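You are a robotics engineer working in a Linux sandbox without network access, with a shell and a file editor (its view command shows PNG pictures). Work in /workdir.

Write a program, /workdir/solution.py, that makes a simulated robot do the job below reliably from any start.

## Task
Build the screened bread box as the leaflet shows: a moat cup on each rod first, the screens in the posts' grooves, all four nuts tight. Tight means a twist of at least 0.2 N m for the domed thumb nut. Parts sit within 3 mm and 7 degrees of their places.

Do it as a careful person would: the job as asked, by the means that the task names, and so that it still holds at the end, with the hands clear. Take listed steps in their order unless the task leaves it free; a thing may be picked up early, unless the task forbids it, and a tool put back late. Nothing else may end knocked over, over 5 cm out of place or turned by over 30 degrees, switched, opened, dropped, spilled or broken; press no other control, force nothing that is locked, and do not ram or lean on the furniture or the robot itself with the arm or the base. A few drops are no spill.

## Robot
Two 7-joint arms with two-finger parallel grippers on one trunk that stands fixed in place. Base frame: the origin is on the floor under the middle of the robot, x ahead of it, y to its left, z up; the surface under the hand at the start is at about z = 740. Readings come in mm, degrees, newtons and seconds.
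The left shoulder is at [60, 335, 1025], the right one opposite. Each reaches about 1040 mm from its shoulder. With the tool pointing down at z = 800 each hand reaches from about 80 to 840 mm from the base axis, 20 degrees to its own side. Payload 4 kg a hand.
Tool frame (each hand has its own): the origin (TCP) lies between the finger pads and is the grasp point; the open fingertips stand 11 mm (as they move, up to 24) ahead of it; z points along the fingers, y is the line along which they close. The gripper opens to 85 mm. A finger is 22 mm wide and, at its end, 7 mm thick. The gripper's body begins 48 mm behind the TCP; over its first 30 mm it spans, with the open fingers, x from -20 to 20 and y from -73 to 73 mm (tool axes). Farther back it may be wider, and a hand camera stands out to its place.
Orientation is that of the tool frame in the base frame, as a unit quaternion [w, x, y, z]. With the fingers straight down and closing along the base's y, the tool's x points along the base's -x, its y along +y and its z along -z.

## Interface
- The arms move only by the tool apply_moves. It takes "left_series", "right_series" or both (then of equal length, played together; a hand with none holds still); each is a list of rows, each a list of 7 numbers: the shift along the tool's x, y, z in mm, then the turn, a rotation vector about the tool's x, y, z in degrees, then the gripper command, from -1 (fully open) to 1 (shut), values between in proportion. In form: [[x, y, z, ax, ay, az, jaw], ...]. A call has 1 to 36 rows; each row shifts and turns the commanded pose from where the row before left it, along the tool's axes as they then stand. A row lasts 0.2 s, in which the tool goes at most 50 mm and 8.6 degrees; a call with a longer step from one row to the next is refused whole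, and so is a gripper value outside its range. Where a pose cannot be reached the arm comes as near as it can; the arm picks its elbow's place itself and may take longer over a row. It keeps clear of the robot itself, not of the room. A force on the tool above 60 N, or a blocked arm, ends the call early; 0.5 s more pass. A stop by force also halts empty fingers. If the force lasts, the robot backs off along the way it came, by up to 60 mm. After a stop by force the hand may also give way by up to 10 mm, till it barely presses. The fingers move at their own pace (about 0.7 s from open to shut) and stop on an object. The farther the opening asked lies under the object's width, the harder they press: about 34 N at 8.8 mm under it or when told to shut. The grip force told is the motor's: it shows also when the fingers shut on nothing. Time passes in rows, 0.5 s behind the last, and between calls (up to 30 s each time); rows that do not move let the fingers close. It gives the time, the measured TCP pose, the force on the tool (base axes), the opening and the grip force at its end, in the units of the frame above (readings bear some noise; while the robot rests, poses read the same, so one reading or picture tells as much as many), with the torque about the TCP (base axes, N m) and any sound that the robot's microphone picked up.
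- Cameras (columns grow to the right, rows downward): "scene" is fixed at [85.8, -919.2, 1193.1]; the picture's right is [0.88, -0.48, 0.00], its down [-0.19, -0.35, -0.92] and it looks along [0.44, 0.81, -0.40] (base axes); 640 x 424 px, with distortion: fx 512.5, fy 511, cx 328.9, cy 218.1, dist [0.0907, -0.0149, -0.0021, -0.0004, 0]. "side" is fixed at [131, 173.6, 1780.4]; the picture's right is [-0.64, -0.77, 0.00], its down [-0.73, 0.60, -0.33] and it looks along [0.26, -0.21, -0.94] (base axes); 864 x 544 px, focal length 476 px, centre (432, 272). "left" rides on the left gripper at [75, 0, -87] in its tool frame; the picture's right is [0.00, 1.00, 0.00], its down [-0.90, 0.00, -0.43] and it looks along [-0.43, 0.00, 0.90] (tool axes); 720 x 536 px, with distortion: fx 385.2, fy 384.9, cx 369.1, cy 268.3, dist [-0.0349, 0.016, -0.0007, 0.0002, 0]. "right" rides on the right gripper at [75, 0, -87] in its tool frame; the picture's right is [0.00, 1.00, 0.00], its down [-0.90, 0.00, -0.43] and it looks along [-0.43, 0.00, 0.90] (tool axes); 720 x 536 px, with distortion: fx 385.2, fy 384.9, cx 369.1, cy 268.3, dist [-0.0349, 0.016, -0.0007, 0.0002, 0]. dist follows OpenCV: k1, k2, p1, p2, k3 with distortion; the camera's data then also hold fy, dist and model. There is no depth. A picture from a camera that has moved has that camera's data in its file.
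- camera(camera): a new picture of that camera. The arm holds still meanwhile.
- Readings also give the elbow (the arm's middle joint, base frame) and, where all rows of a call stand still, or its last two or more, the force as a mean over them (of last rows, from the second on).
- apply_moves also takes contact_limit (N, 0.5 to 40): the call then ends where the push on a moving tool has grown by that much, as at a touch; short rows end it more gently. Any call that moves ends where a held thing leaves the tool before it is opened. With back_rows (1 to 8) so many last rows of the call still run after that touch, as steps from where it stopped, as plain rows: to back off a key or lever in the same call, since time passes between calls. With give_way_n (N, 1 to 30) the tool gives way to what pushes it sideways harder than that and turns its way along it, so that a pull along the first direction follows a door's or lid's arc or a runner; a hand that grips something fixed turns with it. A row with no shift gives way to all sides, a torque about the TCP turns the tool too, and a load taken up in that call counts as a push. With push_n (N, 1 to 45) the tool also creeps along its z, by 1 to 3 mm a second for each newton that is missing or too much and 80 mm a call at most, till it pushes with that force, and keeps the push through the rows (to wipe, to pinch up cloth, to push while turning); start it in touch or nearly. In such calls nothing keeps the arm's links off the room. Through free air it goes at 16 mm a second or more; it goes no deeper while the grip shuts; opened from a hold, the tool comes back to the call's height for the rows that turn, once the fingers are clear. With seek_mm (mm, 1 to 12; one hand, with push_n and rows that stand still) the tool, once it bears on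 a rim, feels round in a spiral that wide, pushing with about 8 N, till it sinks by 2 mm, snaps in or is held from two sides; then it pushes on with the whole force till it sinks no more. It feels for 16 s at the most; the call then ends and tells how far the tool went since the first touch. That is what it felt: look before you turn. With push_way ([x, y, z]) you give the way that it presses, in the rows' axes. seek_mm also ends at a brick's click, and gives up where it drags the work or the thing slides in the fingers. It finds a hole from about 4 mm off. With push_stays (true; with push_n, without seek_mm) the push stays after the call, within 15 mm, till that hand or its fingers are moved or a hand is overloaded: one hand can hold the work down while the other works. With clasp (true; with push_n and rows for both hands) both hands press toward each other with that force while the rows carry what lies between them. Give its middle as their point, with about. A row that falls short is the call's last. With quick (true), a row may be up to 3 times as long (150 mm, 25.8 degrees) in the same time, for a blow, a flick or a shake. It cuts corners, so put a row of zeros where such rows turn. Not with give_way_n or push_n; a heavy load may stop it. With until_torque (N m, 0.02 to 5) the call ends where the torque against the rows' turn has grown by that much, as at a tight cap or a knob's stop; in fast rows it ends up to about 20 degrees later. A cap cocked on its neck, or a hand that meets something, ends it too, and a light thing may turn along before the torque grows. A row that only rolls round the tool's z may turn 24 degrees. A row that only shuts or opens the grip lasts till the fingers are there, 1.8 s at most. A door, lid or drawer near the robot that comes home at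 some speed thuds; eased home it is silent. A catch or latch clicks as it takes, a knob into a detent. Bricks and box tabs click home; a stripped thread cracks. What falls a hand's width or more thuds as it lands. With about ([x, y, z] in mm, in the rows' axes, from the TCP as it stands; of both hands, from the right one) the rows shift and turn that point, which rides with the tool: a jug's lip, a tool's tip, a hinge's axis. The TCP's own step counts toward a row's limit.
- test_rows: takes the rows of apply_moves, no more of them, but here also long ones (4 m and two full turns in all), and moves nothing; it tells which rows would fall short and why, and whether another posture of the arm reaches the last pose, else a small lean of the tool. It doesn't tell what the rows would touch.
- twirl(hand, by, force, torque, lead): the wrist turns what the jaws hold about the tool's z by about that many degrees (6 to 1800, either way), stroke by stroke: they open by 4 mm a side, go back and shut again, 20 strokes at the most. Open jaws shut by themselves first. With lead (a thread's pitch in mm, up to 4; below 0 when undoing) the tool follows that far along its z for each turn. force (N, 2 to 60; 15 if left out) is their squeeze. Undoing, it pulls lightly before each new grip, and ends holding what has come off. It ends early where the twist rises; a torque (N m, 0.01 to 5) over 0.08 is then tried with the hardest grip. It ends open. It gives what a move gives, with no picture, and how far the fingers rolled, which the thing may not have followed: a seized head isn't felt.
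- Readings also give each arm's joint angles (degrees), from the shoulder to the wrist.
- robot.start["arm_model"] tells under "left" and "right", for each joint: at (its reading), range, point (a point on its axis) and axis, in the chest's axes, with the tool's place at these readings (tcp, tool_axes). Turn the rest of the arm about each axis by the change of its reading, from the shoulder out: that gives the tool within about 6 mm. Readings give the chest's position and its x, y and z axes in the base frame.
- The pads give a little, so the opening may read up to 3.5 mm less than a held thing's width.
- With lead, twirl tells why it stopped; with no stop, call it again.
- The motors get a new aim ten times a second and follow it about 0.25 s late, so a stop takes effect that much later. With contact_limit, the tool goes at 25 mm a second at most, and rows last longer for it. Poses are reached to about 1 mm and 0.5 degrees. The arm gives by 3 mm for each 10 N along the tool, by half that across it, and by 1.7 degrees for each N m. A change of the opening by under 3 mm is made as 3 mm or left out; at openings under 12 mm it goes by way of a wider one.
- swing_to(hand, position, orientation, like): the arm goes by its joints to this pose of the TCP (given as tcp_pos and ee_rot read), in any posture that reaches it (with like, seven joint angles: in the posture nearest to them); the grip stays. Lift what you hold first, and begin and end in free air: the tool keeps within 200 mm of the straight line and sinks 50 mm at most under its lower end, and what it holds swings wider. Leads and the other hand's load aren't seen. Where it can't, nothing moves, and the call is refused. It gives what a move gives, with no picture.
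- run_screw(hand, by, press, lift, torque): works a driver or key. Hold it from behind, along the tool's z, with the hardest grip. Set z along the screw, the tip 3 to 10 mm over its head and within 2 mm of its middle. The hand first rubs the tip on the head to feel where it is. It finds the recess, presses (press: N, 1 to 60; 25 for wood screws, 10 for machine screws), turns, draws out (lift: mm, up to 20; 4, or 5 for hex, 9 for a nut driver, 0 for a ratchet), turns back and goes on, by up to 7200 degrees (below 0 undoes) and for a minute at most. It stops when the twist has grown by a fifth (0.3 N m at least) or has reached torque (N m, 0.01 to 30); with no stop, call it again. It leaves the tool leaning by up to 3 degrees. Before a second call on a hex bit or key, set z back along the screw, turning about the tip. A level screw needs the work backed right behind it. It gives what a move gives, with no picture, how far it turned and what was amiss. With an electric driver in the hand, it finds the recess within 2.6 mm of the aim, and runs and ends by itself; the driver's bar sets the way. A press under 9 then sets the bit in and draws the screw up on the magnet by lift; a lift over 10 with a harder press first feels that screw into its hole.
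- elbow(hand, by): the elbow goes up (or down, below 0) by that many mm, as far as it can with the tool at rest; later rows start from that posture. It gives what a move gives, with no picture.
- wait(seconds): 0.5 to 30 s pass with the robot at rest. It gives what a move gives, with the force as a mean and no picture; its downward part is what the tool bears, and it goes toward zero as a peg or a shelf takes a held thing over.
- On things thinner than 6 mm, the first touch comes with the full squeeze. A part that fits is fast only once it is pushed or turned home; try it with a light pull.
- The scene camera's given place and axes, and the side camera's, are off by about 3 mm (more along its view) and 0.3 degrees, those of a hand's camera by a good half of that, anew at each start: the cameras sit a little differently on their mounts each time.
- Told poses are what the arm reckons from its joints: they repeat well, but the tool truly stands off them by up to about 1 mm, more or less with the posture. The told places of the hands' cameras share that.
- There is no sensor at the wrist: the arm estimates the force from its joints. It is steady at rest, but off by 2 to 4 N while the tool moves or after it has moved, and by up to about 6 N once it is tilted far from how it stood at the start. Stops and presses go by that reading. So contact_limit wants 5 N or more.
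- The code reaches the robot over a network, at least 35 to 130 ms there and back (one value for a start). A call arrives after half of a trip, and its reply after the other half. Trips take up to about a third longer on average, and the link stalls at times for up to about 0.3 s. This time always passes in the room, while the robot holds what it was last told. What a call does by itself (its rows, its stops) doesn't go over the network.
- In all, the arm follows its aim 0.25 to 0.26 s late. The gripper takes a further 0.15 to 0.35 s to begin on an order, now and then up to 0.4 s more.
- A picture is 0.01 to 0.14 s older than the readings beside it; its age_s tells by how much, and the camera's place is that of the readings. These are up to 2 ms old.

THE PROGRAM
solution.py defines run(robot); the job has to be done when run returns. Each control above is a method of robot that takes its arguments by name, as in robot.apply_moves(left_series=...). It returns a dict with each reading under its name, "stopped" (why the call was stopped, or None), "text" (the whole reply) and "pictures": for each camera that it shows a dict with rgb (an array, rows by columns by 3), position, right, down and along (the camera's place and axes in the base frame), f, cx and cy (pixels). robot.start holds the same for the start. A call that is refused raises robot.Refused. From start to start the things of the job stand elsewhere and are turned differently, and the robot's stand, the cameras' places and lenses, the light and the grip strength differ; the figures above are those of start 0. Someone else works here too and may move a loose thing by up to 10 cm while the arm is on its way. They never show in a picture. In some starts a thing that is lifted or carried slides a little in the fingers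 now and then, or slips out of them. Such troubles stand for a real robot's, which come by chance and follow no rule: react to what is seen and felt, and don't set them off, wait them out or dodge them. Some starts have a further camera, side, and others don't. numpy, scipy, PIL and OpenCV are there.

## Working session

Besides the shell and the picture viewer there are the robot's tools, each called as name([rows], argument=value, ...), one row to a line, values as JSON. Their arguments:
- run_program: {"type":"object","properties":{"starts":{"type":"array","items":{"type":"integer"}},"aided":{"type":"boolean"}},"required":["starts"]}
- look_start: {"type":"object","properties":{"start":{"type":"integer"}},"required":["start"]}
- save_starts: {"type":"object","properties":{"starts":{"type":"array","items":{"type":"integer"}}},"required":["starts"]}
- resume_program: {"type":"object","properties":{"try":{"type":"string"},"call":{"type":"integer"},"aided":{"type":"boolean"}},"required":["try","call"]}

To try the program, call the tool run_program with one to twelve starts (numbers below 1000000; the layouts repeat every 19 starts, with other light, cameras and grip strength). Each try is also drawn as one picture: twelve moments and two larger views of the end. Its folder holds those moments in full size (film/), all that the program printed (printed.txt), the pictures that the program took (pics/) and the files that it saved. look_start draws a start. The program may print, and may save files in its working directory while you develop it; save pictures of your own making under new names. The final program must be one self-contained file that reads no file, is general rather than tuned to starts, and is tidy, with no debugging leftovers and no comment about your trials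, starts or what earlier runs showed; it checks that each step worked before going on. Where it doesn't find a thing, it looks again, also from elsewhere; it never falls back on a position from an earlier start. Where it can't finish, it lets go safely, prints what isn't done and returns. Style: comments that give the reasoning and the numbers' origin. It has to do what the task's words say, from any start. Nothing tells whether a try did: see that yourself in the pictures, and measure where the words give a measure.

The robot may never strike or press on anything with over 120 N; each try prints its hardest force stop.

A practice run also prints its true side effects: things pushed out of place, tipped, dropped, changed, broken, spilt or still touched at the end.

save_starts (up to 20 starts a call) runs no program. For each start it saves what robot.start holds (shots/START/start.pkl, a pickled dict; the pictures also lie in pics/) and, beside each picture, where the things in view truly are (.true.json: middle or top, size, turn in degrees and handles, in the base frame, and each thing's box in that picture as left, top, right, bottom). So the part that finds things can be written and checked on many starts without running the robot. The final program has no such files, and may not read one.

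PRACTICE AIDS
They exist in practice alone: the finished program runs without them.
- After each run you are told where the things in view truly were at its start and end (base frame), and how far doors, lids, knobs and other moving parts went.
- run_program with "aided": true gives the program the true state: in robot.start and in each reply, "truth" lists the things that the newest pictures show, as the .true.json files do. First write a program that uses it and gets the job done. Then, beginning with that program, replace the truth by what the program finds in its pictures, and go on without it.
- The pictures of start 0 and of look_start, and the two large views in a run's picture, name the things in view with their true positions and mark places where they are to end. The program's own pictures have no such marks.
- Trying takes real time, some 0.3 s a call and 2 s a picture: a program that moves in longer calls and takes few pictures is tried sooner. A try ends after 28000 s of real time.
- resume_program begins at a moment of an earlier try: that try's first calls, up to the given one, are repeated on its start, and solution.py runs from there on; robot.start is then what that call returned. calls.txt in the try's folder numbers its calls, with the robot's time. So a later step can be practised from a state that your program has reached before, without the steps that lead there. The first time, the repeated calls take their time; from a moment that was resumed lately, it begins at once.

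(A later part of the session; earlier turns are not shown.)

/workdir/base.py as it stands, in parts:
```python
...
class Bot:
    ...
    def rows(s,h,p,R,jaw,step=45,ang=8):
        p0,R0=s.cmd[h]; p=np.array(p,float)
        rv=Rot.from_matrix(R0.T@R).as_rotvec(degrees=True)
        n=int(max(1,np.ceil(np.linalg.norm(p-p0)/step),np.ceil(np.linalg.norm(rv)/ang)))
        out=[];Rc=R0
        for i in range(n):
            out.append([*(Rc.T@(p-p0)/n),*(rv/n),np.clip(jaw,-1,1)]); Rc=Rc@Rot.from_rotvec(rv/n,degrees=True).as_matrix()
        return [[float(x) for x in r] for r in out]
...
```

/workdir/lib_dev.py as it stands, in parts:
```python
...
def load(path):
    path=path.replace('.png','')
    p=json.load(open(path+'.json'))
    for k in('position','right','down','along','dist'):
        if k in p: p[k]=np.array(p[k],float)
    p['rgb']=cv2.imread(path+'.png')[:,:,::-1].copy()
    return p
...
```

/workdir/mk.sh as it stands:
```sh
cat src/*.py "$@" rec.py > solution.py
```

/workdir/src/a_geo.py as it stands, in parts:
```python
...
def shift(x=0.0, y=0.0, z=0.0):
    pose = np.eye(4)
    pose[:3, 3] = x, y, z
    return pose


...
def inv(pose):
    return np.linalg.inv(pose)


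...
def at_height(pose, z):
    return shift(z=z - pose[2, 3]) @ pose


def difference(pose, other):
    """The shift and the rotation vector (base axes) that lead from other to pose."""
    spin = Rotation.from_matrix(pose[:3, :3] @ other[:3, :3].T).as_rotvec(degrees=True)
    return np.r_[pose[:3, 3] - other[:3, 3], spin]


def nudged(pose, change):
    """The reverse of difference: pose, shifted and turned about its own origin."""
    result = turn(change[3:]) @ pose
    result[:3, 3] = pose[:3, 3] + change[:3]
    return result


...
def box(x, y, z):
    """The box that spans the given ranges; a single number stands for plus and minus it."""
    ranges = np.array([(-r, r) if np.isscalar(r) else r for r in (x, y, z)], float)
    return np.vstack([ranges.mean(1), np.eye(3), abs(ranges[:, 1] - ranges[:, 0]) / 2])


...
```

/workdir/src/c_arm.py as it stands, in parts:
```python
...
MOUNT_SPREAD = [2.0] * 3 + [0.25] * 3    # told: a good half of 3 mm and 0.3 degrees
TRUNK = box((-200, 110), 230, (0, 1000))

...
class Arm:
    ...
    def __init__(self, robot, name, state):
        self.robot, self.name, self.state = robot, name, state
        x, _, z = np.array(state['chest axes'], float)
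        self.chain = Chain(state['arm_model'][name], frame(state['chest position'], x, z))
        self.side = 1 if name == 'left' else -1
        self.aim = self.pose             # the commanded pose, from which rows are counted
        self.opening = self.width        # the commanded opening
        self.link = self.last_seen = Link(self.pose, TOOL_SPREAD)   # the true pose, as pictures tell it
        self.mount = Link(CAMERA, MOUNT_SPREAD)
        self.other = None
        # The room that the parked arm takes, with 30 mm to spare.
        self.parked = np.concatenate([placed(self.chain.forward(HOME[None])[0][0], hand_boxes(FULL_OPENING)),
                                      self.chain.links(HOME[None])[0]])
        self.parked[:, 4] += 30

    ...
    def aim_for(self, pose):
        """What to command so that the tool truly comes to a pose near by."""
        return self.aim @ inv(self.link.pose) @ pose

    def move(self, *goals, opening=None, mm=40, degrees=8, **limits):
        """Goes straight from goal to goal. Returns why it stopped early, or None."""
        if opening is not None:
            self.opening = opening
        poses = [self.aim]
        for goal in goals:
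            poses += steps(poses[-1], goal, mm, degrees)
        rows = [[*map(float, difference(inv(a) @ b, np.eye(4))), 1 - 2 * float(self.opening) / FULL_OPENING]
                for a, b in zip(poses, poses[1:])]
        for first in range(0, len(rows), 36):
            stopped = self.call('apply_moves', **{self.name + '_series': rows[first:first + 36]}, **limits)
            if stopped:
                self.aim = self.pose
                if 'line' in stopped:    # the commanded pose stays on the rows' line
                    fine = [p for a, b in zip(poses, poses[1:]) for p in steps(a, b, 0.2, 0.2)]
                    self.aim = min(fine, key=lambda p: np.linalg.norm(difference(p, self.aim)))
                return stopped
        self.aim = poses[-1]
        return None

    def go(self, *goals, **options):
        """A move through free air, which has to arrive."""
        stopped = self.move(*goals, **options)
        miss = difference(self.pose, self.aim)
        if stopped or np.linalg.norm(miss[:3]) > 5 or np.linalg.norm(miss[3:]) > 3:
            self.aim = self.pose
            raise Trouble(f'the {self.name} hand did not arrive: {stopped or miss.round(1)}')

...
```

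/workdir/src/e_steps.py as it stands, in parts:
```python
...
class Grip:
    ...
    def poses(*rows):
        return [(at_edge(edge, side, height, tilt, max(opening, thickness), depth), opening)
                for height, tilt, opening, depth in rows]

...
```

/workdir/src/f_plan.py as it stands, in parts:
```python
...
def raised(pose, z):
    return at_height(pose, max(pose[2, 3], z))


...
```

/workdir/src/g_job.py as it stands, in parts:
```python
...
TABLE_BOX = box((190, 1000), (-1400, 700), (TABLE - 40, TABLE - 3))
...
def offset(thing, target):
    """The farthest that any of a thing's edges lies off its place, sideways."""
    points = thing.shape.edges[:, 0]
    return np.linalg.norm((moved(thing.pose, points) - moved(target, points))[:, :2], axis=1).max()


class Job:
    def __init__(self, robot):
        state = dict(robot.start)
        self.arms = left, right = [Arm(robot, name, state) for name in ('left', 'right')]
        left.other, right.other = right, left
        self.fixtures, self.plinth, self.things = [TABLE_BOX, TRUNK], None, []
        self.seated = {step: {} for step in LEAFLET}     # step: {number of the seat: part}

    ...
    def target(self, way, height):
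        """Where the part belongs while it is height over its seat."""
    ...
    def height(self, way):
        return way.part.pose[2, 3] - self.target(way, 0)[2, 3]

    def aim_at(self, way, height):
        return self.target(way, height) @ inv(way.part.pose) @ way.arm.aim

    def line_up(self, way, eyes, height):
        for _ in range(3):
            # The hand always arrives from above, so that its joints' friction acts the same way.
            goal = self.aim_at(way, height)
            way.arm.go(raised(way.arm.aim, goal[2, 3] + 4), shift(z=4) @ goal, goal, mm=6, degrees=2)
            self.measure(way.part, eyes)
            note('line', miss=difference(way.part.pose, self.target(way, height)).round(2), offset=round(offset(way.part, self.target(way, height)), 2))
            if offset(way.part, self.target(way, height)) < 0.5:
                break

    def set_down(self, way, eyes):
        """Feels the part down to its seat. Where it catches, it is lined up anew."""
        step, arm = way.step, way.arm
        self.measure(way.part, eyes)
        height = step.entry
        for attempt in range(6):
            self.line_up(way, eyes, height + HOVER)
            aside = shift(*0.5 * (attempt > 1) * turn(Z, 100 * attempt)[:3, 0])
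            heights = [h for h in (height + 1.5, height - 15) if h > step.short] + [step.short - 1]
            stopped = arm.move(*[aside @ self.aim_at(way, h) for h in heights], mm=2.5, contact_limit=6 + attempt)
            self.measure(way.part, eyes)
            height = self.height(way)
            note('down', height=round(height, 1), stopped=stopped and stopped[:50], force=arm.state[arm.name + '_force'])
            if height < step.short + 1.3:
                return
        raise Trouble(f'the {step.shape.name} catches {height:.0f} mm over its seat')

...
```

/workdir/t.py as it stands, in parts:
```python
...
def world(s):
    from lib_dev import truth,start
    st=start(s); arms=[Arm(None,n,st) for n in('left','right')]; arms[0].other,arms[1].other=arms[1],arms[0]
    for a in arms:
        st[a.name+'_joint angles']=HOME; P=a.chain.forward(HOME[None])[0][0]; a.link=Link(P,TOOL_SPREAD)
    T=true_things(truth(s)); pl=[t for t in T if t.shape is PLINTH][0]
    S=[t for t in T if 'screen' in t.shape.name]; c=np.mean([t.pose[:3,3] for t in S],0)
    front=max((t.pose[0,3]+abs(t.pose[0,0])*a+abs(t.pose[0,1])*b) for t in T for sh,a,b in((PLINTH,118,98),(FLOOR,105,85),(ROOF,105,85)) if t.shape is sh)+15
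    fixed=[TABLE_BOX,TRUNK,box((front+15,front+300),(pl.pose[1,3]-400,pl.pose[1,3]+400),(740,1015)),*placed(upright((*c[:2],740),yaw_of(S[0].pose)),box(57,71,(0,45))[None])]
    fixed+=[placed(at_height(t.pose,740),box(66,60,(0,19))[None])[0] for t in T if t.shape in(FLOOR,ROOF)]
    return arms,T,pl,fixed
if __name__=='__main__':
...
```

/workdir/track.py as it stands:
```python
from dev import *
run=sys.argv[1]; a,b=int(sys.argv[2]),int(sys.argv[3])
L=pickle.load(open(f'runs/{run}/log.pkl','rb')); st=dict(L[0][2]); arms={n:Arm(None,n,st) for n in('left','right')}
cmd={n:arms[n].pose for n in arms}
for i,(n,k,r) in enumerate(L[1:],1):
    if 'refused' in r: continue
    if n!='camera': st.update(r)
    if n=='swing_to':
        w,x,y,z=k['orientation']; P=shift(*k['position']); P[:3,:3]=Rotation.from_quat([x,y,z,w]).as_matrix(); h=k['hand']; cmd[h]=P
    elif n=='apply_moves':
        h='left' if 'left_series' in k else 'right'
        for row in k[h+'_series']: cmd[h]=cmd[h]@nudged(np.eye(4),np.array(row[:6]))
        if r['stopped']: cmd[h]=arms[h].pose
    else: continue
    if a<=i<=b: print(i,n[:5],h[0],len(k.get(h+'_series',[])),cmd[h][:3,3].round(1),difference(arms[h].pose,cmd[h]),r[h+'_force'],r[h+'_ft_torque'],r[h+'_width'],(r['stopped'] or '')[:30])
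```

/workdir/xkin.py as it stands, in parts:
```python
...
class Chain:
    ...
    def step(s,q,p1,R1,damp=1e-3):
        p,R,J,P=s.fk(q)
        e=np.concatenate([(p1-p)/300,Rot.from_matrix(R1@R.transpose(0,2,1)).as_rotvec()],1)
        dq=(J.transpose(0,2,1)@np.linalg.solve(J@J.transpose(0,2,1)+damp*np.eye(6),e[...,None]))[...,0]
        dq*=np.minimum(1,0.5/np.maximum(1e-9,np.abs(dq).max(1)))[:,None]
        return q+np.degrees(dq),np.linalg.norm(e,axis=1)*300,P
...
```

View /workdir/runs/022_start0/film.png

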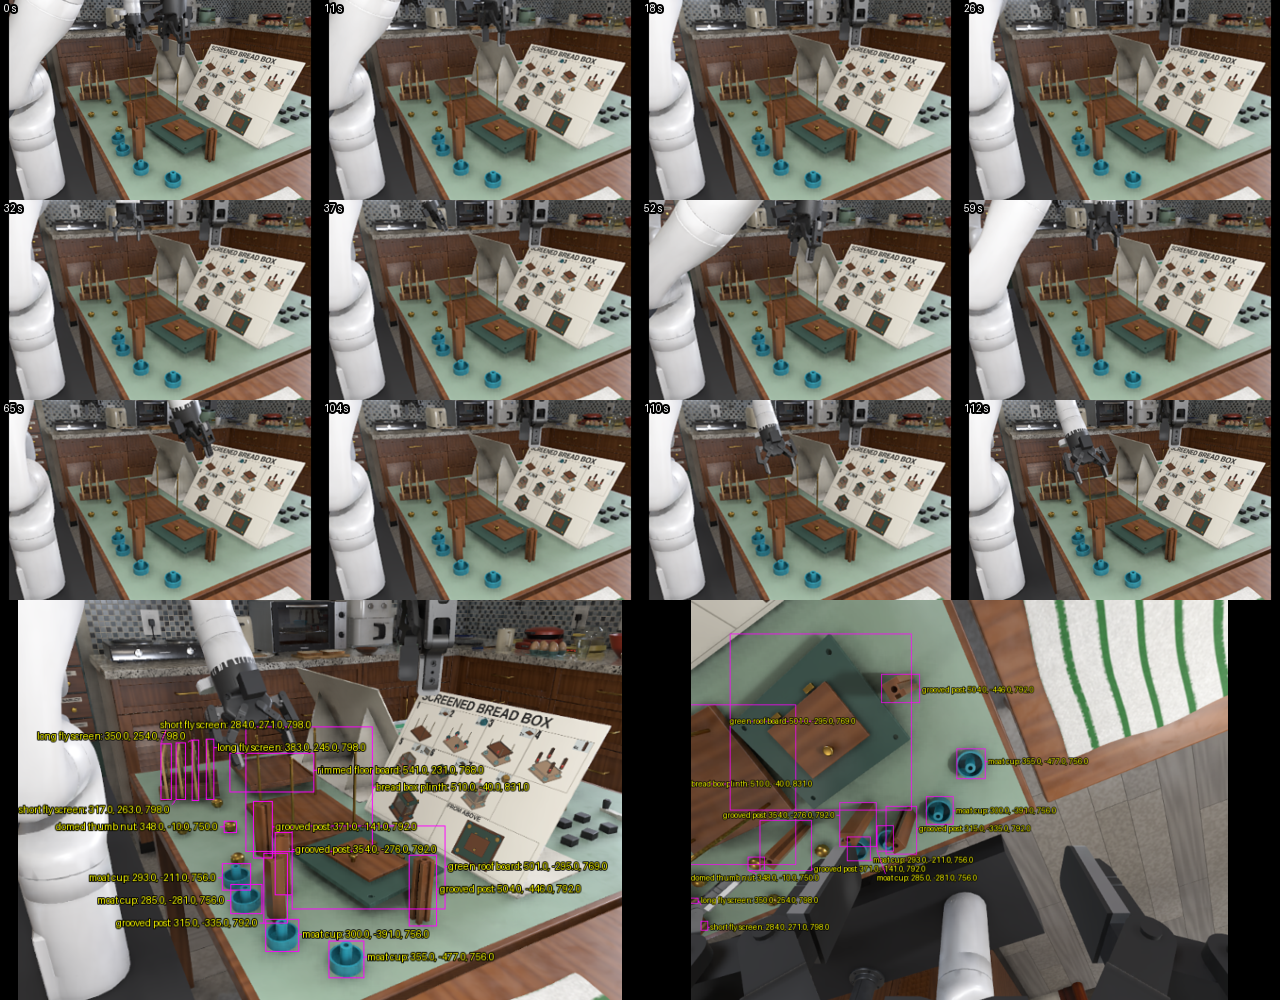

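```bash
cd /workdir; python - <<'E'
import pickle,numpy as np
np.set_printoptions(suppress=True,precision=3,linewidth=200)
L=pickle.load(open('runs/022_start1/log.pkl','rb'))
for i in 36,55,56,62,94,95,98,101:
    n,k,r=L[i]; rows=np.array(k.get('left_series') or k['right_series']); print(i,len(rows),rows[0],rows[len(rows)//2],rows[-1],r['clock']-L[i-1][2].get('clock',0)); 
print(L[56][2]['text'])
E
grep -n "" runs/022_start1/calls.txt | sed -n 55,58p | cut -c1-400; sed 's/np.array(row\[:6\])/np.round(row[:6],1)/' track.py > track2.py; python track2.py 022_start1 52 106 | cut -c1-100
```

```text
36 6 [ 4.72   0.     5.829  0.    -0.     0.     0.294] [ 4.72   0.     5.829  0.    -0.     0.     0.294] [ 4.72   0.     5.829  0.    -0.     0.     0.294] 2.3999999999999915
55 36 [ 1.04   0.257  1.486  0.013  0.027 -0.011  1.   ] [ 1.55   0.004  1.93  -0.     0.    -0.     1.   ] [ 1.55   0.004  1.93  -0.     0.    -0.     1.   ] 141.6
56 34 [ 1.55   0.004  1.93  -0.     0.    -0.     1.   ] [ 1.55   0.004  1.93   0.     0.    -0.     1.   ] [ 1.55   0.004  1.93   0.     0.    -0.     1.   ] 7.5
62 4 [ 0.899 -0.035  1.332 -0.031  0.008  0.025  1.   ] [ 1.364 -0.004  1.694  0.    -0.     0.     1.   ] [ 1.364 -0.004  1.694  0.    -0.     0.     1.   ] 152.9
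94 36 [ 0.937 -0.348  1.254 -0.04   0.013  0.032  1.   ] [ 1.546 -0.014  1.933  0.     0.    -0.     1.   ] [ 1.546 -0.014  1.933  0.     0.    -0.     1.   ] 205.6
95 34 [ 1.546 -0.014  1.933  0.     0.    -0.     1.   ] [ 1.546 -0.014  1.933  0.     0.    -0.     1.   ] [ 1.546 -0.014  1.933  0.     0.    -0.     1.   ] 7.400000000000006
98 4 [-2.809  0.025 -3.512  0.     0.    -0.     1.   ] [-0.256 -0.361  0.203  0.203 -0.139 -0.163  1.   ] [ 2.506 -0.004  3.118  0.    -0.    -0.     1.   ] 215.0
101 4 [ 1.29   0.095  1.567 -0.04   0.064  0.032  1.   ] [ 1.306 -0.006  1.632  0.     0.    -0.     1.   ] [ 1.306 -0.006  1.632  0.     0.    -0.     1.   ] 217.0
clock: 149.1
left_tcp_pos: [523.2, -78.3, 1014.3]
left_ee_rot: [0.236, 0.582, 0.757, -0.182]
left_force: [-1.4, -0.1, 1.5]
left_ft_torque: [0.08, -0.06, 0.27]
left_width: 85.1
left_grasp_force: 0.0
left_joint angles: [64.3, 36.2, 58.6, 88.2, -68.0, 67.2, -93.9]
left_elbow: [176.8, 105.9, 1361.0]
right_tcp_pos: [553.9, -194.4, 804.3]
right_ee_rot: [0.285, -0.493, 0.803, 0.174]
right_force: [1.5, -1.8, 2.2]
right_ft_torque: [0.04, 0.19, 0.22]
right_width: 14.7
right_grasp_force: 28.2
right_joint angles: [-37.2, 55.5, -49.1, 113.3, 11.7, 8.9, -119.3]
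right_elbow: [329.1, -544.1, 1266.9]
right joints allow a turn about the tool's z of: [130.0, -350.0]
chest position: [-0.1, -0.2, 1024.8]
chest axes: [[1.0, 0.0, 0.0], [0.0, 1.0, 0.0], [0.0, 0.0, 1.0]]
55:55 141.6 s apply_moves
56:56 149.1 s apply_moves
57:57 149.2 s camera
58:58 149.3 s camera
52 apply r 3 [ 555.4 -197.   973. ] [-1.2   1.19 -0.67 -0.26 -0.31  0.75] [1.7, -2.6, 2.0] [0.1, 0.2
55 apply r 36 [ 555.  -195.5  887.6] [-1.88  0.54 -0.73 -0.37 -0.33  0.66] [1.2, -0.9, 1.1] [-0.16, 
56 apply r 34 [ 555.1 -194.3  805.3] [-1.24 -0.12 -1.04 -0.26 -0.31  0.75] [1.5, -1.8, 2.2] [0.04, 0
59 apply r 4 [ 555.3 -194.4  810.3] [-1.51 -0.18 -1.02 -0.42 -0.39  0.76] [0.1, -1.3, 1.6] [-0.02, -
62 apply r 4 [ 555.4 -194.2  802.8] [-1.17 -0.11 -0.86 -0.55  0.12  0.67] [2.5, -1.1, 2.6] [-0.12, 0
65 apply r 1 [ 555.4 -194.2  802.8] [-1.17 -0.21 -0.86 -0.55  0.12  0.67] [2.6, -1.0, 2.8] [-0.13, 0
66 apply r 6 [ 555.5 -194.5  847.6] [-1.24 -0.24 -1.05 -0.42 -0.25  0.54] [0.9, -1.4, 0.8] [0.02, 0.
67 apply r 4 [ 555.5 -195.   977.8] [-2.16  1.06 -0.2  -0.51 -0.18  0.65] [0.2, -3.2, 1.9] [0.33, -0
70 swing r 0 [ 424.7 -498.5 1115.9] [ 0.38  0.48  0.44 -0.07 -0.33  0.16] [-0.3, -1.3, 2.8] [0.32, 0
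71 swing l 0 [ 269.3 -338.2  976. ] [-2.04 -1.12 -0.6   0.06 -0.01 -0.19] [-1.6, -0.7, 1.3] [0.15, -
72 apply l 4 [ 269.2 -338.4  829.5] [-0.11  0.6  -0.71  0.09  0.01 -0.09] [-0.6, 0.5, 0.8] [-0.12, 0
74 apply l 1 [ 268.9 -338.5  829.8] [ 0.19  0.61 -0.54  0.13  0.08 -0.16] [-0.6, 0.5, 0.7] [-0.13, 0
75 apply l 6 [ 269.  -338.5  785. ] [-0.57 -0.17 -0.65  0.13  0.08 -0.16] [-0.8, 0.4, 2.0] [0.14, -0
76 apply l 1 [ 269.  -338.5  785. ] [-0.47 -0.27 -0.45  0.1   0.06 -0.25] [-0.7, 0.4, 2.1] [0.09, -0
77 apply l 1 [ 269.  -338.5  785. ] [-0.47 -0.27 -0.45  0.1   0.06 -0.25] [-0.7, 0.3, 2.1] [0.09, -0
78 apply l 4 [ 268.8 -338.6  830. ] [-0.34  0.35  0.24  0.19 -0.02 -0.14] [-1.1, -1.5, 0.0] [0.26, -
79 apply l 7 [ 268.7 -338.5  985.7] [-0.19  0.2  -0.25  0.19 -0.02 -0.14] [0.5, -0.8, -0.7] [0.14, 0
81 apply l 19 [450.   18.8 985.4] [ 1.2  -1.31  0.94 -0.01 -0.49 -1.02] [0.8, -0.9, 0.0] [0.15, 0.14
82 swing r 0 [ 433.   -54.1 1038.8] [ 0.   -0.15 -0.38  0.21  0.05  0.18] [0.5, -1.2, 2.1] [0.14, 0.
85 apply l 4 [448.9  18.6 970.4] [ 2.24 -0.38  0.51 -0.16 -0.47 -0.51] [-0.8, -1.1, 0.9] [0.22, -0.0
88 apply l 3 [448.5  18.  970.4] [ 1.44 -0.61  0.31 -0.17 -0.3  -0.6 ] [-0.9, -1.8, 0.7] [0.27, -0.1
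91 apply l 3 [449.1  18.2 970.3] [ 2.19 -0.71  0.22 -0.24 -0.15 -0.59] [0.2, -1.3, 0.7] [0.26, -0.13
94 apply l 36 [448.3  17.9 885.4] [ 2.81 -0.68  0.13 -0.11 -0.7  -0.65] [-1.6, 0.0, 1.1] [0.15, -0.2
95 apply l 34 [448.   17.2 803.1] [ 3.07 -0.64  0.13 -0.11 -0.7  -0.65] [-0.6, -1.1, 0.0] [0.1, -0.0
98 apply l 4 [447.6  17.  808.1] [ 3.13 -0.37  0.92 -0.27 -0.51 -0.59] [-1.2, -1.7, 0.7] [0.24, -0.2
101 apply l 4 [447.7  17.  799.8] [ 3.48 -0.3   0.76 -0.4  -0.56 -0.56] [-1.4, -0.9, 3.2] [0.14, -0.
104 apply l 1 [447.7  17.  799.8] [ 3.48 -0.3   0.76  0.05 -0.37 -0.64] [-0.4, -1.7, 1.3] [0.22, -0.
105 apply l 6 [448.1  16.6 845.5] [ 2.88 -0.45  0.73 -0.04 -0.98 -0.21] [-0.4, -1.5, -0.3] [0.03, -0
106 apply l 4 [449.9  15.7 975.5] [ 1.05 -0.44  1.15 -0.04 -0.98 -0.21] [-1.2, 0.7, 0.9] [0.02, -0.2
```

```bash
cd /workdir; python - <<'E'
s=open('src/c_arm.py').read()
s=s.replace("TRUNK = box((-200, 110), 230, (0, 1000))","TRUNK, NECK = box((-200, 110), 230, (0, 1000)), box((-150, 50), 50, (1000, 1800))")
s=s.replace("        self.aim = self.pose             # the commanded pose, from which rows are counted","        self.aim = self.pose             # where the present command holds the tool, on average")
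s=s.replace("return self.aim @ inv(self.link.pose) @ pose","return self.pose @ inv(self.link.pose) @ pose")
s=s.replace("""        self.aim = poses[-1]
        return None
""","""        # Each move ends about 0.4 mm off at random; a miss well beyond that is there to stay.
        miss = difference(self.pose, poses[-1])
        self.aim = nudged(poses[-1], miss * np.where(abs(miss) > 1.3, 1, 0.3))
        return None
""")
s=s.replace("""        miss = difference(self.pose, self.aim)
        if stopped or np.linalg.norm(miss[:3]) > 5 or np.linalg.norm(miss[3:]) > 3:
            self.aim = self.pose
""","""        miss = difference(self.pose, goals[-1])
        if stopped or np.linalg.norm(miss[:3]) > 6 or np.linalg.norm(miss[3:]) > 3:
""")
open('src/c_arm.py','w').write(s)
s=open('src/g_job.py').read()
s=s.replace("[TABLE_BOX, TRUNK]","[TABLE_BOX, TRUNK, NECK]")
s=s.replace("return self.target(way, height) @ inv(way.part.pose) @ way.arm.aim","return way.arm.aim_for(self.target(way, height) @ inv(way.part.link.pose))")
s=s.replace("""            # The hand always arrives from above, so that its joints' friction acts the same way.
            goal = self.aim_at(way, height)
            way.arm.go(raised(way.arm.aim, goal[2, 3] + 4), shift(z=4) @ goal, goal, mm=6, degrees=2)
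""","""            goal = self.aim_at(way, height)
            way.arm.go(raised(way.arm.aim, goal[2, 3] + 3), shift(z=3) @ goal, goal, mm=6, degrees=2)
""")
s=s.replace("if offset(way.part, self.target(way, height)) < 0.5:","if offset(way.part, self.target(way, height)) < 0.9:")
s=s.replace("""            heights = [h for h in (height + 1.5, height - 15) if h > step.short] + [step.short - 1]
            stopped = arm.move(*[aside @ self.aim_at(way, h) for h in heights], mm=2.5, contact_limit=6 + attempt)
""","""            for stage in [h for h in (height - 15, step.short + 12) if step.short + 5 < h < height] + [step.short - 1]:
                goal = aside @ self.aim_at(way, stage)
                over = [at_height(goal, arm.aim[2, 3] - 3)] if self.height(way) > height + 3 else []
                stopped = arm.move(*over, goal, mm=2.5, contact_limit=6 + attempt)
                if stopped:
                    break
""")
open('src/g_job.py','w').write(s)
s=open('t.py').read()
s=s.replace("fixed=[TABLE_BOX,TRUNK,","fixed=[TABLE_BOX,TRUNK,").replace("    return arms,T,pl,fixed","    return arms,T,pl,fixed+[NECK]")
open('t.py','w').write(s)
E
sh mk.sh; python mock.py 0 3 & python mock.py 5 6; wait
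```

```text
5 t=1066 cup3:l26 cup0:r23 cup1:l23 !!there is no way for a cup to its seat floor0:l23 post2:l21 post1:l32 post0:l36 post3:l34 long 0:l21 long 1:r24 short0:r28 short1:r34 roof0:r20 nut0:r34 nut3:l17 (blind) nut2:l24 nut1:r29
0 t=1142 cup0:r23 cup3:l10 cup1:l30 cup2:r28 floor0:l28 post3:r25 post1:l30 post0:l32 post2:r21 long 0:r30 long 1:r36 short0:r22 short1:r24 roof0:r15 nut0:r31 nut3:l32 nut2:r28 nut1:r32 (blind)
3 t=1161 cup1:l32 cup0:r30 cup3:l27 cup2:l33 floor0:l38 post3:l17 post2:r22 post0:r22 post1:l40 long 1:l27 long 0:r30 short0:r36 short1:r35 roof0:r9 nut0:r31 nut1:r32 nut2:l31 nut3:l25
6 t=1175 cup3:l30 cup2:l33 cup1:l32 cup0:l27 floor0:l31 post2:r24 post3:r31 post1:r21 post0:r20 long 0:r32 long 1:l21 short0:r32 short1:r30 roof0:r18 nut0:r36 nut3:l30 nut2:l17 nut1:l30
```

run_program(starts=[0,1,2,5,6,11], aided=true)

```text
start 0: the program ran to its end; ended at 423 s after 219 calls; force stops 0; side effects: fs floor is still touched; picture: runs/023_start0/film.png
truly, at the start (base frame, mm): bread box plinth middle [510.0, -40.0, 831.0], turned -90.0 degrees; rimmed floor board middle [541.0, 231.0, 768.0], turned -94.0 degrees; green roof board middle [501.0, -295.0, 769.0], turned -81.0 degrees; moat cup middle [293.0, -211.0, 756.0], turned -91.0 degrees; grooved post middle [371.0, -141.0, 792.0], turned -62.0 degrees; moat cup middle [285.0, -281.0, 756.0], turned -95.0 degrees; grooved post middle [354.0, -276.0, 792.0], turned 65.0 degrees; moat cup middle [300.0, -391.0, 756.0], turned -90.0 degrees; grooved post middle [315.0, -335.0, 792.0], turned 7.0 degrees; moat cup middle [355.0, -477.0, 756.0], turned 70.0 degrees; grooved post middle [504.0, -446.0, 792.0], turned -178.0 degrees; long fly screen middle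 [383.0, 245.0, 798.0], turned -105.0 degrees; long fly screen middle [350.0, 254.0, 798.0], turned -105.0 degrees; short fly screen middle [317.0, 263.0, 798.0], turned -105.0 degrees; short fly screen middle [284.0, 271.0, 798.0], turned -105.0 degrees; domed thumb nut middle [348.0, -10.0, 750.0], turned -51.0 degrees
truly, at the end (base frame, mm): bread box plinth middle [510.0, -41.0, 831.0], turned -90.0 degrees; rimmed floor board middle [509.0, -42.0, 917.0], turned -90.0 degrees; green roof board middle [501.0, -295.0, 769.0], turned -81.0 degrees; moat cup middle [440.0, 49.0, 772.0], turned -124.0 degrees; grooved post middle [371.0, -141.0, 792.0], turned -62.0 degrees; moat cup middle [580.0, 49.0, 772.0], turned -78.0 degrees; grooved post middle [354.0, -276.0, 792.0], turned 65.0 degrees; moat cup middle [440.0, -131.0, 772.0], turned -95.0 degrees; grooved post middle [315.0, -335.0, 792.0], turned 7.0 degrees; moat cup middle [580.0, -130.0, 772.0], turned 71.0 degrees; grooved post middle [504.0, -446.0, 792.0], turned -178.0 degrees; long fly screen middle [383.0, 245.0, 798.0], turned -105.0 degrees; long fly screen middle [350.0, 254.0, 798.0], turned -105.0 degrees; short fly screen middle [317.0, 263.0, 798.0], turned -105.0 degrees; short fly screen middle [284.0, 271.0, 798.0], turned -105.0 degrees; domed thumb nut middle [348.0, -10.0, 750.0], turned -51.0 degrees
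the floor board catches 123 mm over its seat

start 1: the program ran to its end; ended at 430 s after 229 calls; force stops 0; side effects: fs floor is still touched; picture: runs/023_start1/film.png
truly, at the start (base frame, mm): bread box plinth middle [503.0, -88.0, 831.0], turned -100.0 degrees; rimmed floor board middle [516.0, 186.0, 768.0], turned -88.0 degrees; green roof board middle [528.0, -383.0, 769.0], turned -104.0 degrees; moat cup middle [279.0, -257.0, 756.0], turned -101.0 degrees; grooved post middle [274.0, -175.0, 792.0], turned -64.0 degrees; moat cup middle [266.0, -343.0, 756.0], turned -91.0 degrees; grooved post middle [390.0, -279.0, 792.0], turned 71.0 degrees; moat cup middle [304.0, -418.0, 756.0], turned -94.0 degrees; grooved post middle [368.0, -345.0, 792.0], turned 3.0 degrees; moat cup middle [280.0, -526.0, 756.0], turned -54.0 degrees; grooved post middle [391.0, -507.0, 792.0], turned 178.0 degrees; long fly screen middle [373.0, 201.0, 798.0], turned -94.0 degrees; long fly screen middle [339.0, 203.0, 798.0], turned -94.0 degrees; short fly screen middle [305.0, 205.0, 798.0], turned -94.0 degrees; short fly screen middle [271.0, 207.0, 798.0], turned -94.0 degrees; domed thumb nut middle [266.0, -27.0, 750.0], turned 69.0 degrees
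truly, at the end (base frame, mm): bread box plinth middle [502.0, -89.0, 831.0], turned -100.0 degrees; rimmed floor board middle [501.0, -89.0, 911.0], turned -100.0 degrees; green roof board middle [528.0, -383.0, 769.0], turned -104.0 degrees; moat cup middle [418.0, -165.0, 772.0], turned -110.0 degrees; grooved post middle [274.0, -175.0, 792.0], turned -64.0 degrees; moat cup middle [448.0, 11.0, 772.0], turned -76.0 degrees; grooved post middle [390.0, -279.0, 792.0], turned 71.0 degrees; moat cup middle [587.0, -12.0, 772.0], turned -134.0 degrees; grooved post middle [368.0, -345.0, 792.0], turned 3.0 degrees; moat cup middle [556.0, -189.0, 772.0], turned -50.0 degrees; grooved post middle [391.0, -507.0, 792.0], turned 178.0 degrees; long fly screen middle [373.0, 201.0, 798.0], turned -94.0 degrees; long fly screen middle [339.0, 203.0, 798.0], turned -94.0 degrees; short fly screen middle [305.0, 205.0, 798.0], turned -94.0 degrees; short fly screen middle [271.0, 207.0, 798.0], turned -94.0 degrees; domed thumb nut middle [266.0, -27.0, 750.0], turned 69.0 degrees
the floor board catches 123 mm over its seat

start 2: the program ran to its end; ended at 420 s after 227 calls; force stops 0; side effects: fs floor is still touched; picture: runs/023_start2/film.png
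truly, at the start (base frame, mm): bread box plinth middle [536.0, -7.0, 831.0], turned -91.0 degrees; rimmed floor board middle [578.0, 238.0, 768.0], turned -87.0 degrees; green roof board middle [555.0, -268.0, 769.0], turned -93.0 degrees; moat cup middle [321.0, -106.0, 756.0], turned -65.0 degrees; grooved post middle [419.0, -192.0, 792.0], turned -112.0 degrees; moat cup middle [355.0, -196.0, 756.0], turned -62.0 degrees; grooved post middle [414.0, -233.0, 792.0], turned 94.0 degrees; moat cup middle [331.0, -298.0, 756.0], turned -117.0 degrees; grooved post middle [434.0, -310.0, 792.0], turned 8.0 degrees; moat cup middle [340.0, -426.0, 756.0], turned -66.0 degrees; grooved post middle [400.0, -356.0, 792.0], turned 172.0 degrees; long fly screen middle [423.0, 339.0, 798.0], turned -57.0 degrees; long fly screen middle [395.0, 320.0, 798.0], turned -57.0 degrees; short fly screen middle [366.0, 302.0, 798.0], turned -57.0 degrees; short fly screen middle [338.0, 283.0, 798.0], turned -57.0 degrees; domed thumb nut middle [382.0, 70.0, 750.0], turned 30.0 degrees
truly, at the end (base frame, mm): bread box plinth middle [535.0, -6.0, 831.0], turned -89.0 degrees; rimmed floor board middle [534.0, -7.0, 916.0], turned -89.0 degrees; green roof board middle [555.0, -268.0, 769.0], turned -93.0 degrees; moat cup middle [465.0, -98.0, 772.0], turned -64.0 degrees; grooved post middle [419.0, -192.0, 792.0], turned -112.0 degrees; moat cup middle [604.0, 84.0, 772.0], turned -56.0 degrees; grooved post middle [414.0, -233.0, 792.0], turned 94.0 degrees; moat cup middle [464.0, 82.0, 772.0], turned -132.0 degrees; grooved post middle [434.0, -310.0, 792.0], turned 8.0 degrees; moat cup middle [606.0, -96.0, 772.0], turned -67.0 degrees; grooved post middle [400.0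, -356.0, 792.0], turned 172.0 degrees; long fly screen middle [423.0, 339.0, 798.0], turned -57.0 degrees; long fly screen middle [395.0, 320.0, 798.0], turned -57.0 degrees; short fly screen middle [366.0, 302.0, 798.0], turned -57.0 degrees; short fly screen middle [338.0, 283.0, 798.0], turned -57.0 degrees; domed thumb nut middle [382.0, 70.0, 750.0], turned 30.0 degrees
the floor board catches 122 mm over its seat

start 5: the program ran to its end; ended at 218 s after 117 calls; force stops 0; side effects: fs cup3 is still touched; picture: runs/023_start5/film.png
truly, at the start (base frame, mm): bread box plinth middle [481.0, 4.0, 831.0], turned -88.0 degrees; rimmed floor board middle [520.0, 293.0, 768.0], turned -93.0 degrees; green roof board middle [509.0, -278.0, 769.0], turned -85.0 degrees; moat cup middle [276.0, -106.0, 756.0], turned -61.0 degrees; grooved post middle [337.0, -127.0, 792.0], turned -86.0 degrees; moat cup middle [305.0, -190.0, 756.0], turned -85.0 degrees; grooved post middle [367.0, -238.0, 792.0], turned 69.0 degrees; moat cup middle [280.0, -268.0, 756.0], turned -81.0 degrees; grooved post middle [352.0, -289.0, 792.0], turned -26.0 degrees; moat cup middle [352.0, -430.0, 756.0], turned -96.0 degrees; grooved post middle [291.0, -325.0, 792.0], turned 156.0 degrees; long fly screen middle [378.0, 325.0, 798.0], turned -89.0 degrees; long fly screen middle [344.0, 324.0, 798.0], turned -89.0 degrees; short fly screen middle [310.0, 323.0, 798.0], turned -89.0 degrees; short fly screen middle [276.0, 322.0, 798.0], turned -89.0 degrees; domed thumb nut middle [404.0, 178.0, 750.0], turned 104.0 degrees
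truly, at the end (base frame, mm): bread box plinth middle [481.0, 4.0, 831.0], turned -88.0 degrees; rimmed floor board middle [520.0, 293.0, 768.0], turned -93.0 degrees; green roof board middle [509.0, -278.0, 769.0], turned -85.0 degrees; moat cup middle [276.0, -106.0, 756.0], turned -61.0 degrees; grooved post middle [337.0, -127.0, 792.0], turned -86.0 degrees; moat cup middle [305.0, -190.0, 756.0], turned -85.0 degrees; grooved post middle [367.0, -238.0, 792.0], turned 69.0 degrees; moat cup middle [555.0, -82.0, 772.0], turned -79.0 degrees; grooved post middle [352.0, -289.0, 792.0], turned -26.0 degrees; moat cup middle [554.0, 97.0, 937.0], turned -99.0 degrees; grooved post middle [291.0, -325.0, 792.0], turned 156.0 degrees; long fly screen middle [378.0, 325.0, 798.0], turned -89.0 degrees; long fly screen middle [344.0, 324.0, 798.0], turned -89.0 degrees; short fly screen middle [310.0, 323.0, 798.0], turned -89.0 degrees; short fly screen middle [276.0, 322.0, 798.0], turned -89.0 degrees; domed thumb nut middle [404.0, 178.0, 750.0], turned 104.0 degrees
the cup catches 166 mm over its seat

start 6: the program ran to its end; ended at 412 s after 211 calls; force stops 0; side effects: fs floor is still touched; picture: runs/023_start6/film.png
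truly, at the start (base frame, mm): bread box plinth middle [549.0, -41.0, 831.0], turned -99.0 degrees; rimmed floor board middle [604.0, 227.0, 768.0], turned -87.0 degrees; green roof board middle [589.0, -325.0, 769.0], turned -92.0 degrees; moat cup middle [354.0, -163.0, 756.0], turned 12.0 degrees; grooved post middle [466.0, -239.0, 792.0], turned -122.0 degrees; moat cup middle [341.0, -258.0, 756.0], turned -110.0 degrees; grooved post middle [408.0, -284.0, 792.0], turned 71.0 degrees; moat cup middle [328.0, -361.0, 756.0], turned -100.0 degrees; grooved post middle [468.0, -305.0, 792.0], turned -11.0 degrees; moat cup middle [311.0, -462.0, 756.0], turned -88.0 degrees; grooved post middle [429.0, -465.0, 792.0], turned 165.0 degrees; long fly screen middle [422.0, 268.0, 798.0], turned -73.0 degrees; long fly screen middle [390.0, 258.0, 798.0], turned -73.0 degrees; short fly screen middle [357.0, 249.0, 798.0], turned -73.0 degrees; short fly screen middle [324.0, 239.0, 798.0], turned -73.0 degrees; domed thumb nut middle [449.0, 132.0, 750.0], turned -64.0 degrees
truly, at the end (base frame, mm): bread box plinth middle [549.0, -40.0, 831.0], turned -98.0 degrees; rimmed floor board middle [548.0, -41.0, 917.0], turned -98.0 degrees; green roof board middle [589.0, -325.0, 769.0], turned -92.0 degrees; moat cup middle [631.0, 38.0, 772.0], turned 19.0 degrees; grooved post middle [466.0, -239.0, 792.0], turned -122.0 degrees; moat cup middle [493.0, 60.0, 772.0], turned -119.0 degrees; grooved post middle [408.0, -284.0, 792.0], turned 71.0 degrees; moat cup middle [467.0, -119.0, 772.0], turned -109.0 degrees; grooved post middle [468.0, -305.0, 792.0], turned -11.0 degrees; moat cup middle [605.0, -140.0, 772.0], turned -73.0 degrees; grooved post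 middle [429.0, -465.0, 792.0], turned 165.0 degrees; long fly screen middle [422.0, 268.0, 798.0], turned -73.0 degrees; long fly screen middle [390.0, 258.0, 798.0], turned -73.0 degrees; short fly screen middle [357.0, 249.0, 798.0], turned -73.0 degrees; short fly screen middle [324.0, 239.0, 798.0], turned -73.0 degrees; domed thumb nut middle [449.0, 132.0, 750.0], turned -64.0 degrees
the floor board catches 123 mm over its seat

start 11: the program ran to its end; ended at 281 s after 129 calls; force stops 0; side effects: none; picture: runs/023_start11/film.png
truly, at the start (base frame, mm): bread box plinth middle [475.0, 10.0, 831.0], turned -90.0 degrees; rimmed floor board middle [534.0, 267.0, 768.0], turned -88.0 degrees; green roof board middle [511.0, -253.0, 769.0], turned -98.0 degrees; moat cup middle [313.0, -31.0, 756.0], turned -68.0 degrees; grooved post middle [315.0, -121.0, 792.0], turned -105.0 degrees; moat cup middle [273.0, -195.0, 756.0], turned -101.0 degrees; grooved post middle [353.0, -184.0, 792.0], turned 114.0 degrees; moat cup middle [291.0, -266.0, 756.0], turned -91.0 degrees; grooved post middle [357.0, -272.0, 792.0], turned 36.0 degrees; moat cup middle [285.0, -338.0, 756.0], turned 113.0 degrees; grooved post middle [368.0, -384.0, 792.0], turned -179.0 degrees; long fly screen middle [373.0, 269.0, 798.0], turned -83.0 degrees; long fly screen middle [339.0, 264.0, 798.0], turned -83.0 degrees; short fly screen middle [305.0, 260.0, 798.0], turned -83.0 degrees; short fly screen middle [271.0, 256.0, 798.0], turned -83.0 degrees; domed thumb nut middle [250.0, 43.0, 750.0], turned 28.0 degrees
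truly, at the end (base frame, mm): bread box plinth middle [475.0, 10.0, 831.0], turned -90.0 degrees; rimmed floor board middle [534.0, 267.0, 768.0], turned -88.0 degrees; green roof board middle [511.0, -253.0, 769.0], turned -98.0 degrees; moat cup middle [405.0, -81.0, 772.0], turned -41.0 degrees; grooved post middle [315.0, -121.0, 792.0], turned -105.0 degrees; moat cup middle [273.0, -195.0, 756.0], turned -101.0 degrees; grooved post middle [353.0, -184.0, 792.0], turned 114.0 degrees; moat cup middle [545.0, -80.0, 772.0], turned -84.0 degrees; grooved post middle [357.0, -272.0, 792.0], turned 36.0 degrees; moat cup middle [405.0, 100.0, 772.0], turned 142.0 degrees; grooved post middle [368.0, -384.0, 792.0], turned -179.0 degrees; long fly screen middle [373.0, 269.0, 798.0], turned -83.0 degrees; long fly screen middle [339.0, 264.0, 798.0], turned -83.0 degrees; short fly screen middle [305.0, 260.0, 798.0], turned -83.0 degrees; short fly screen middle [271.0, 256.0, 798.0], turned -83.0 degrees; domed thumb nut middle [250.0, 43.0, 750.0], turned 28.0 degrees
there is no way for a cup to its seat
```

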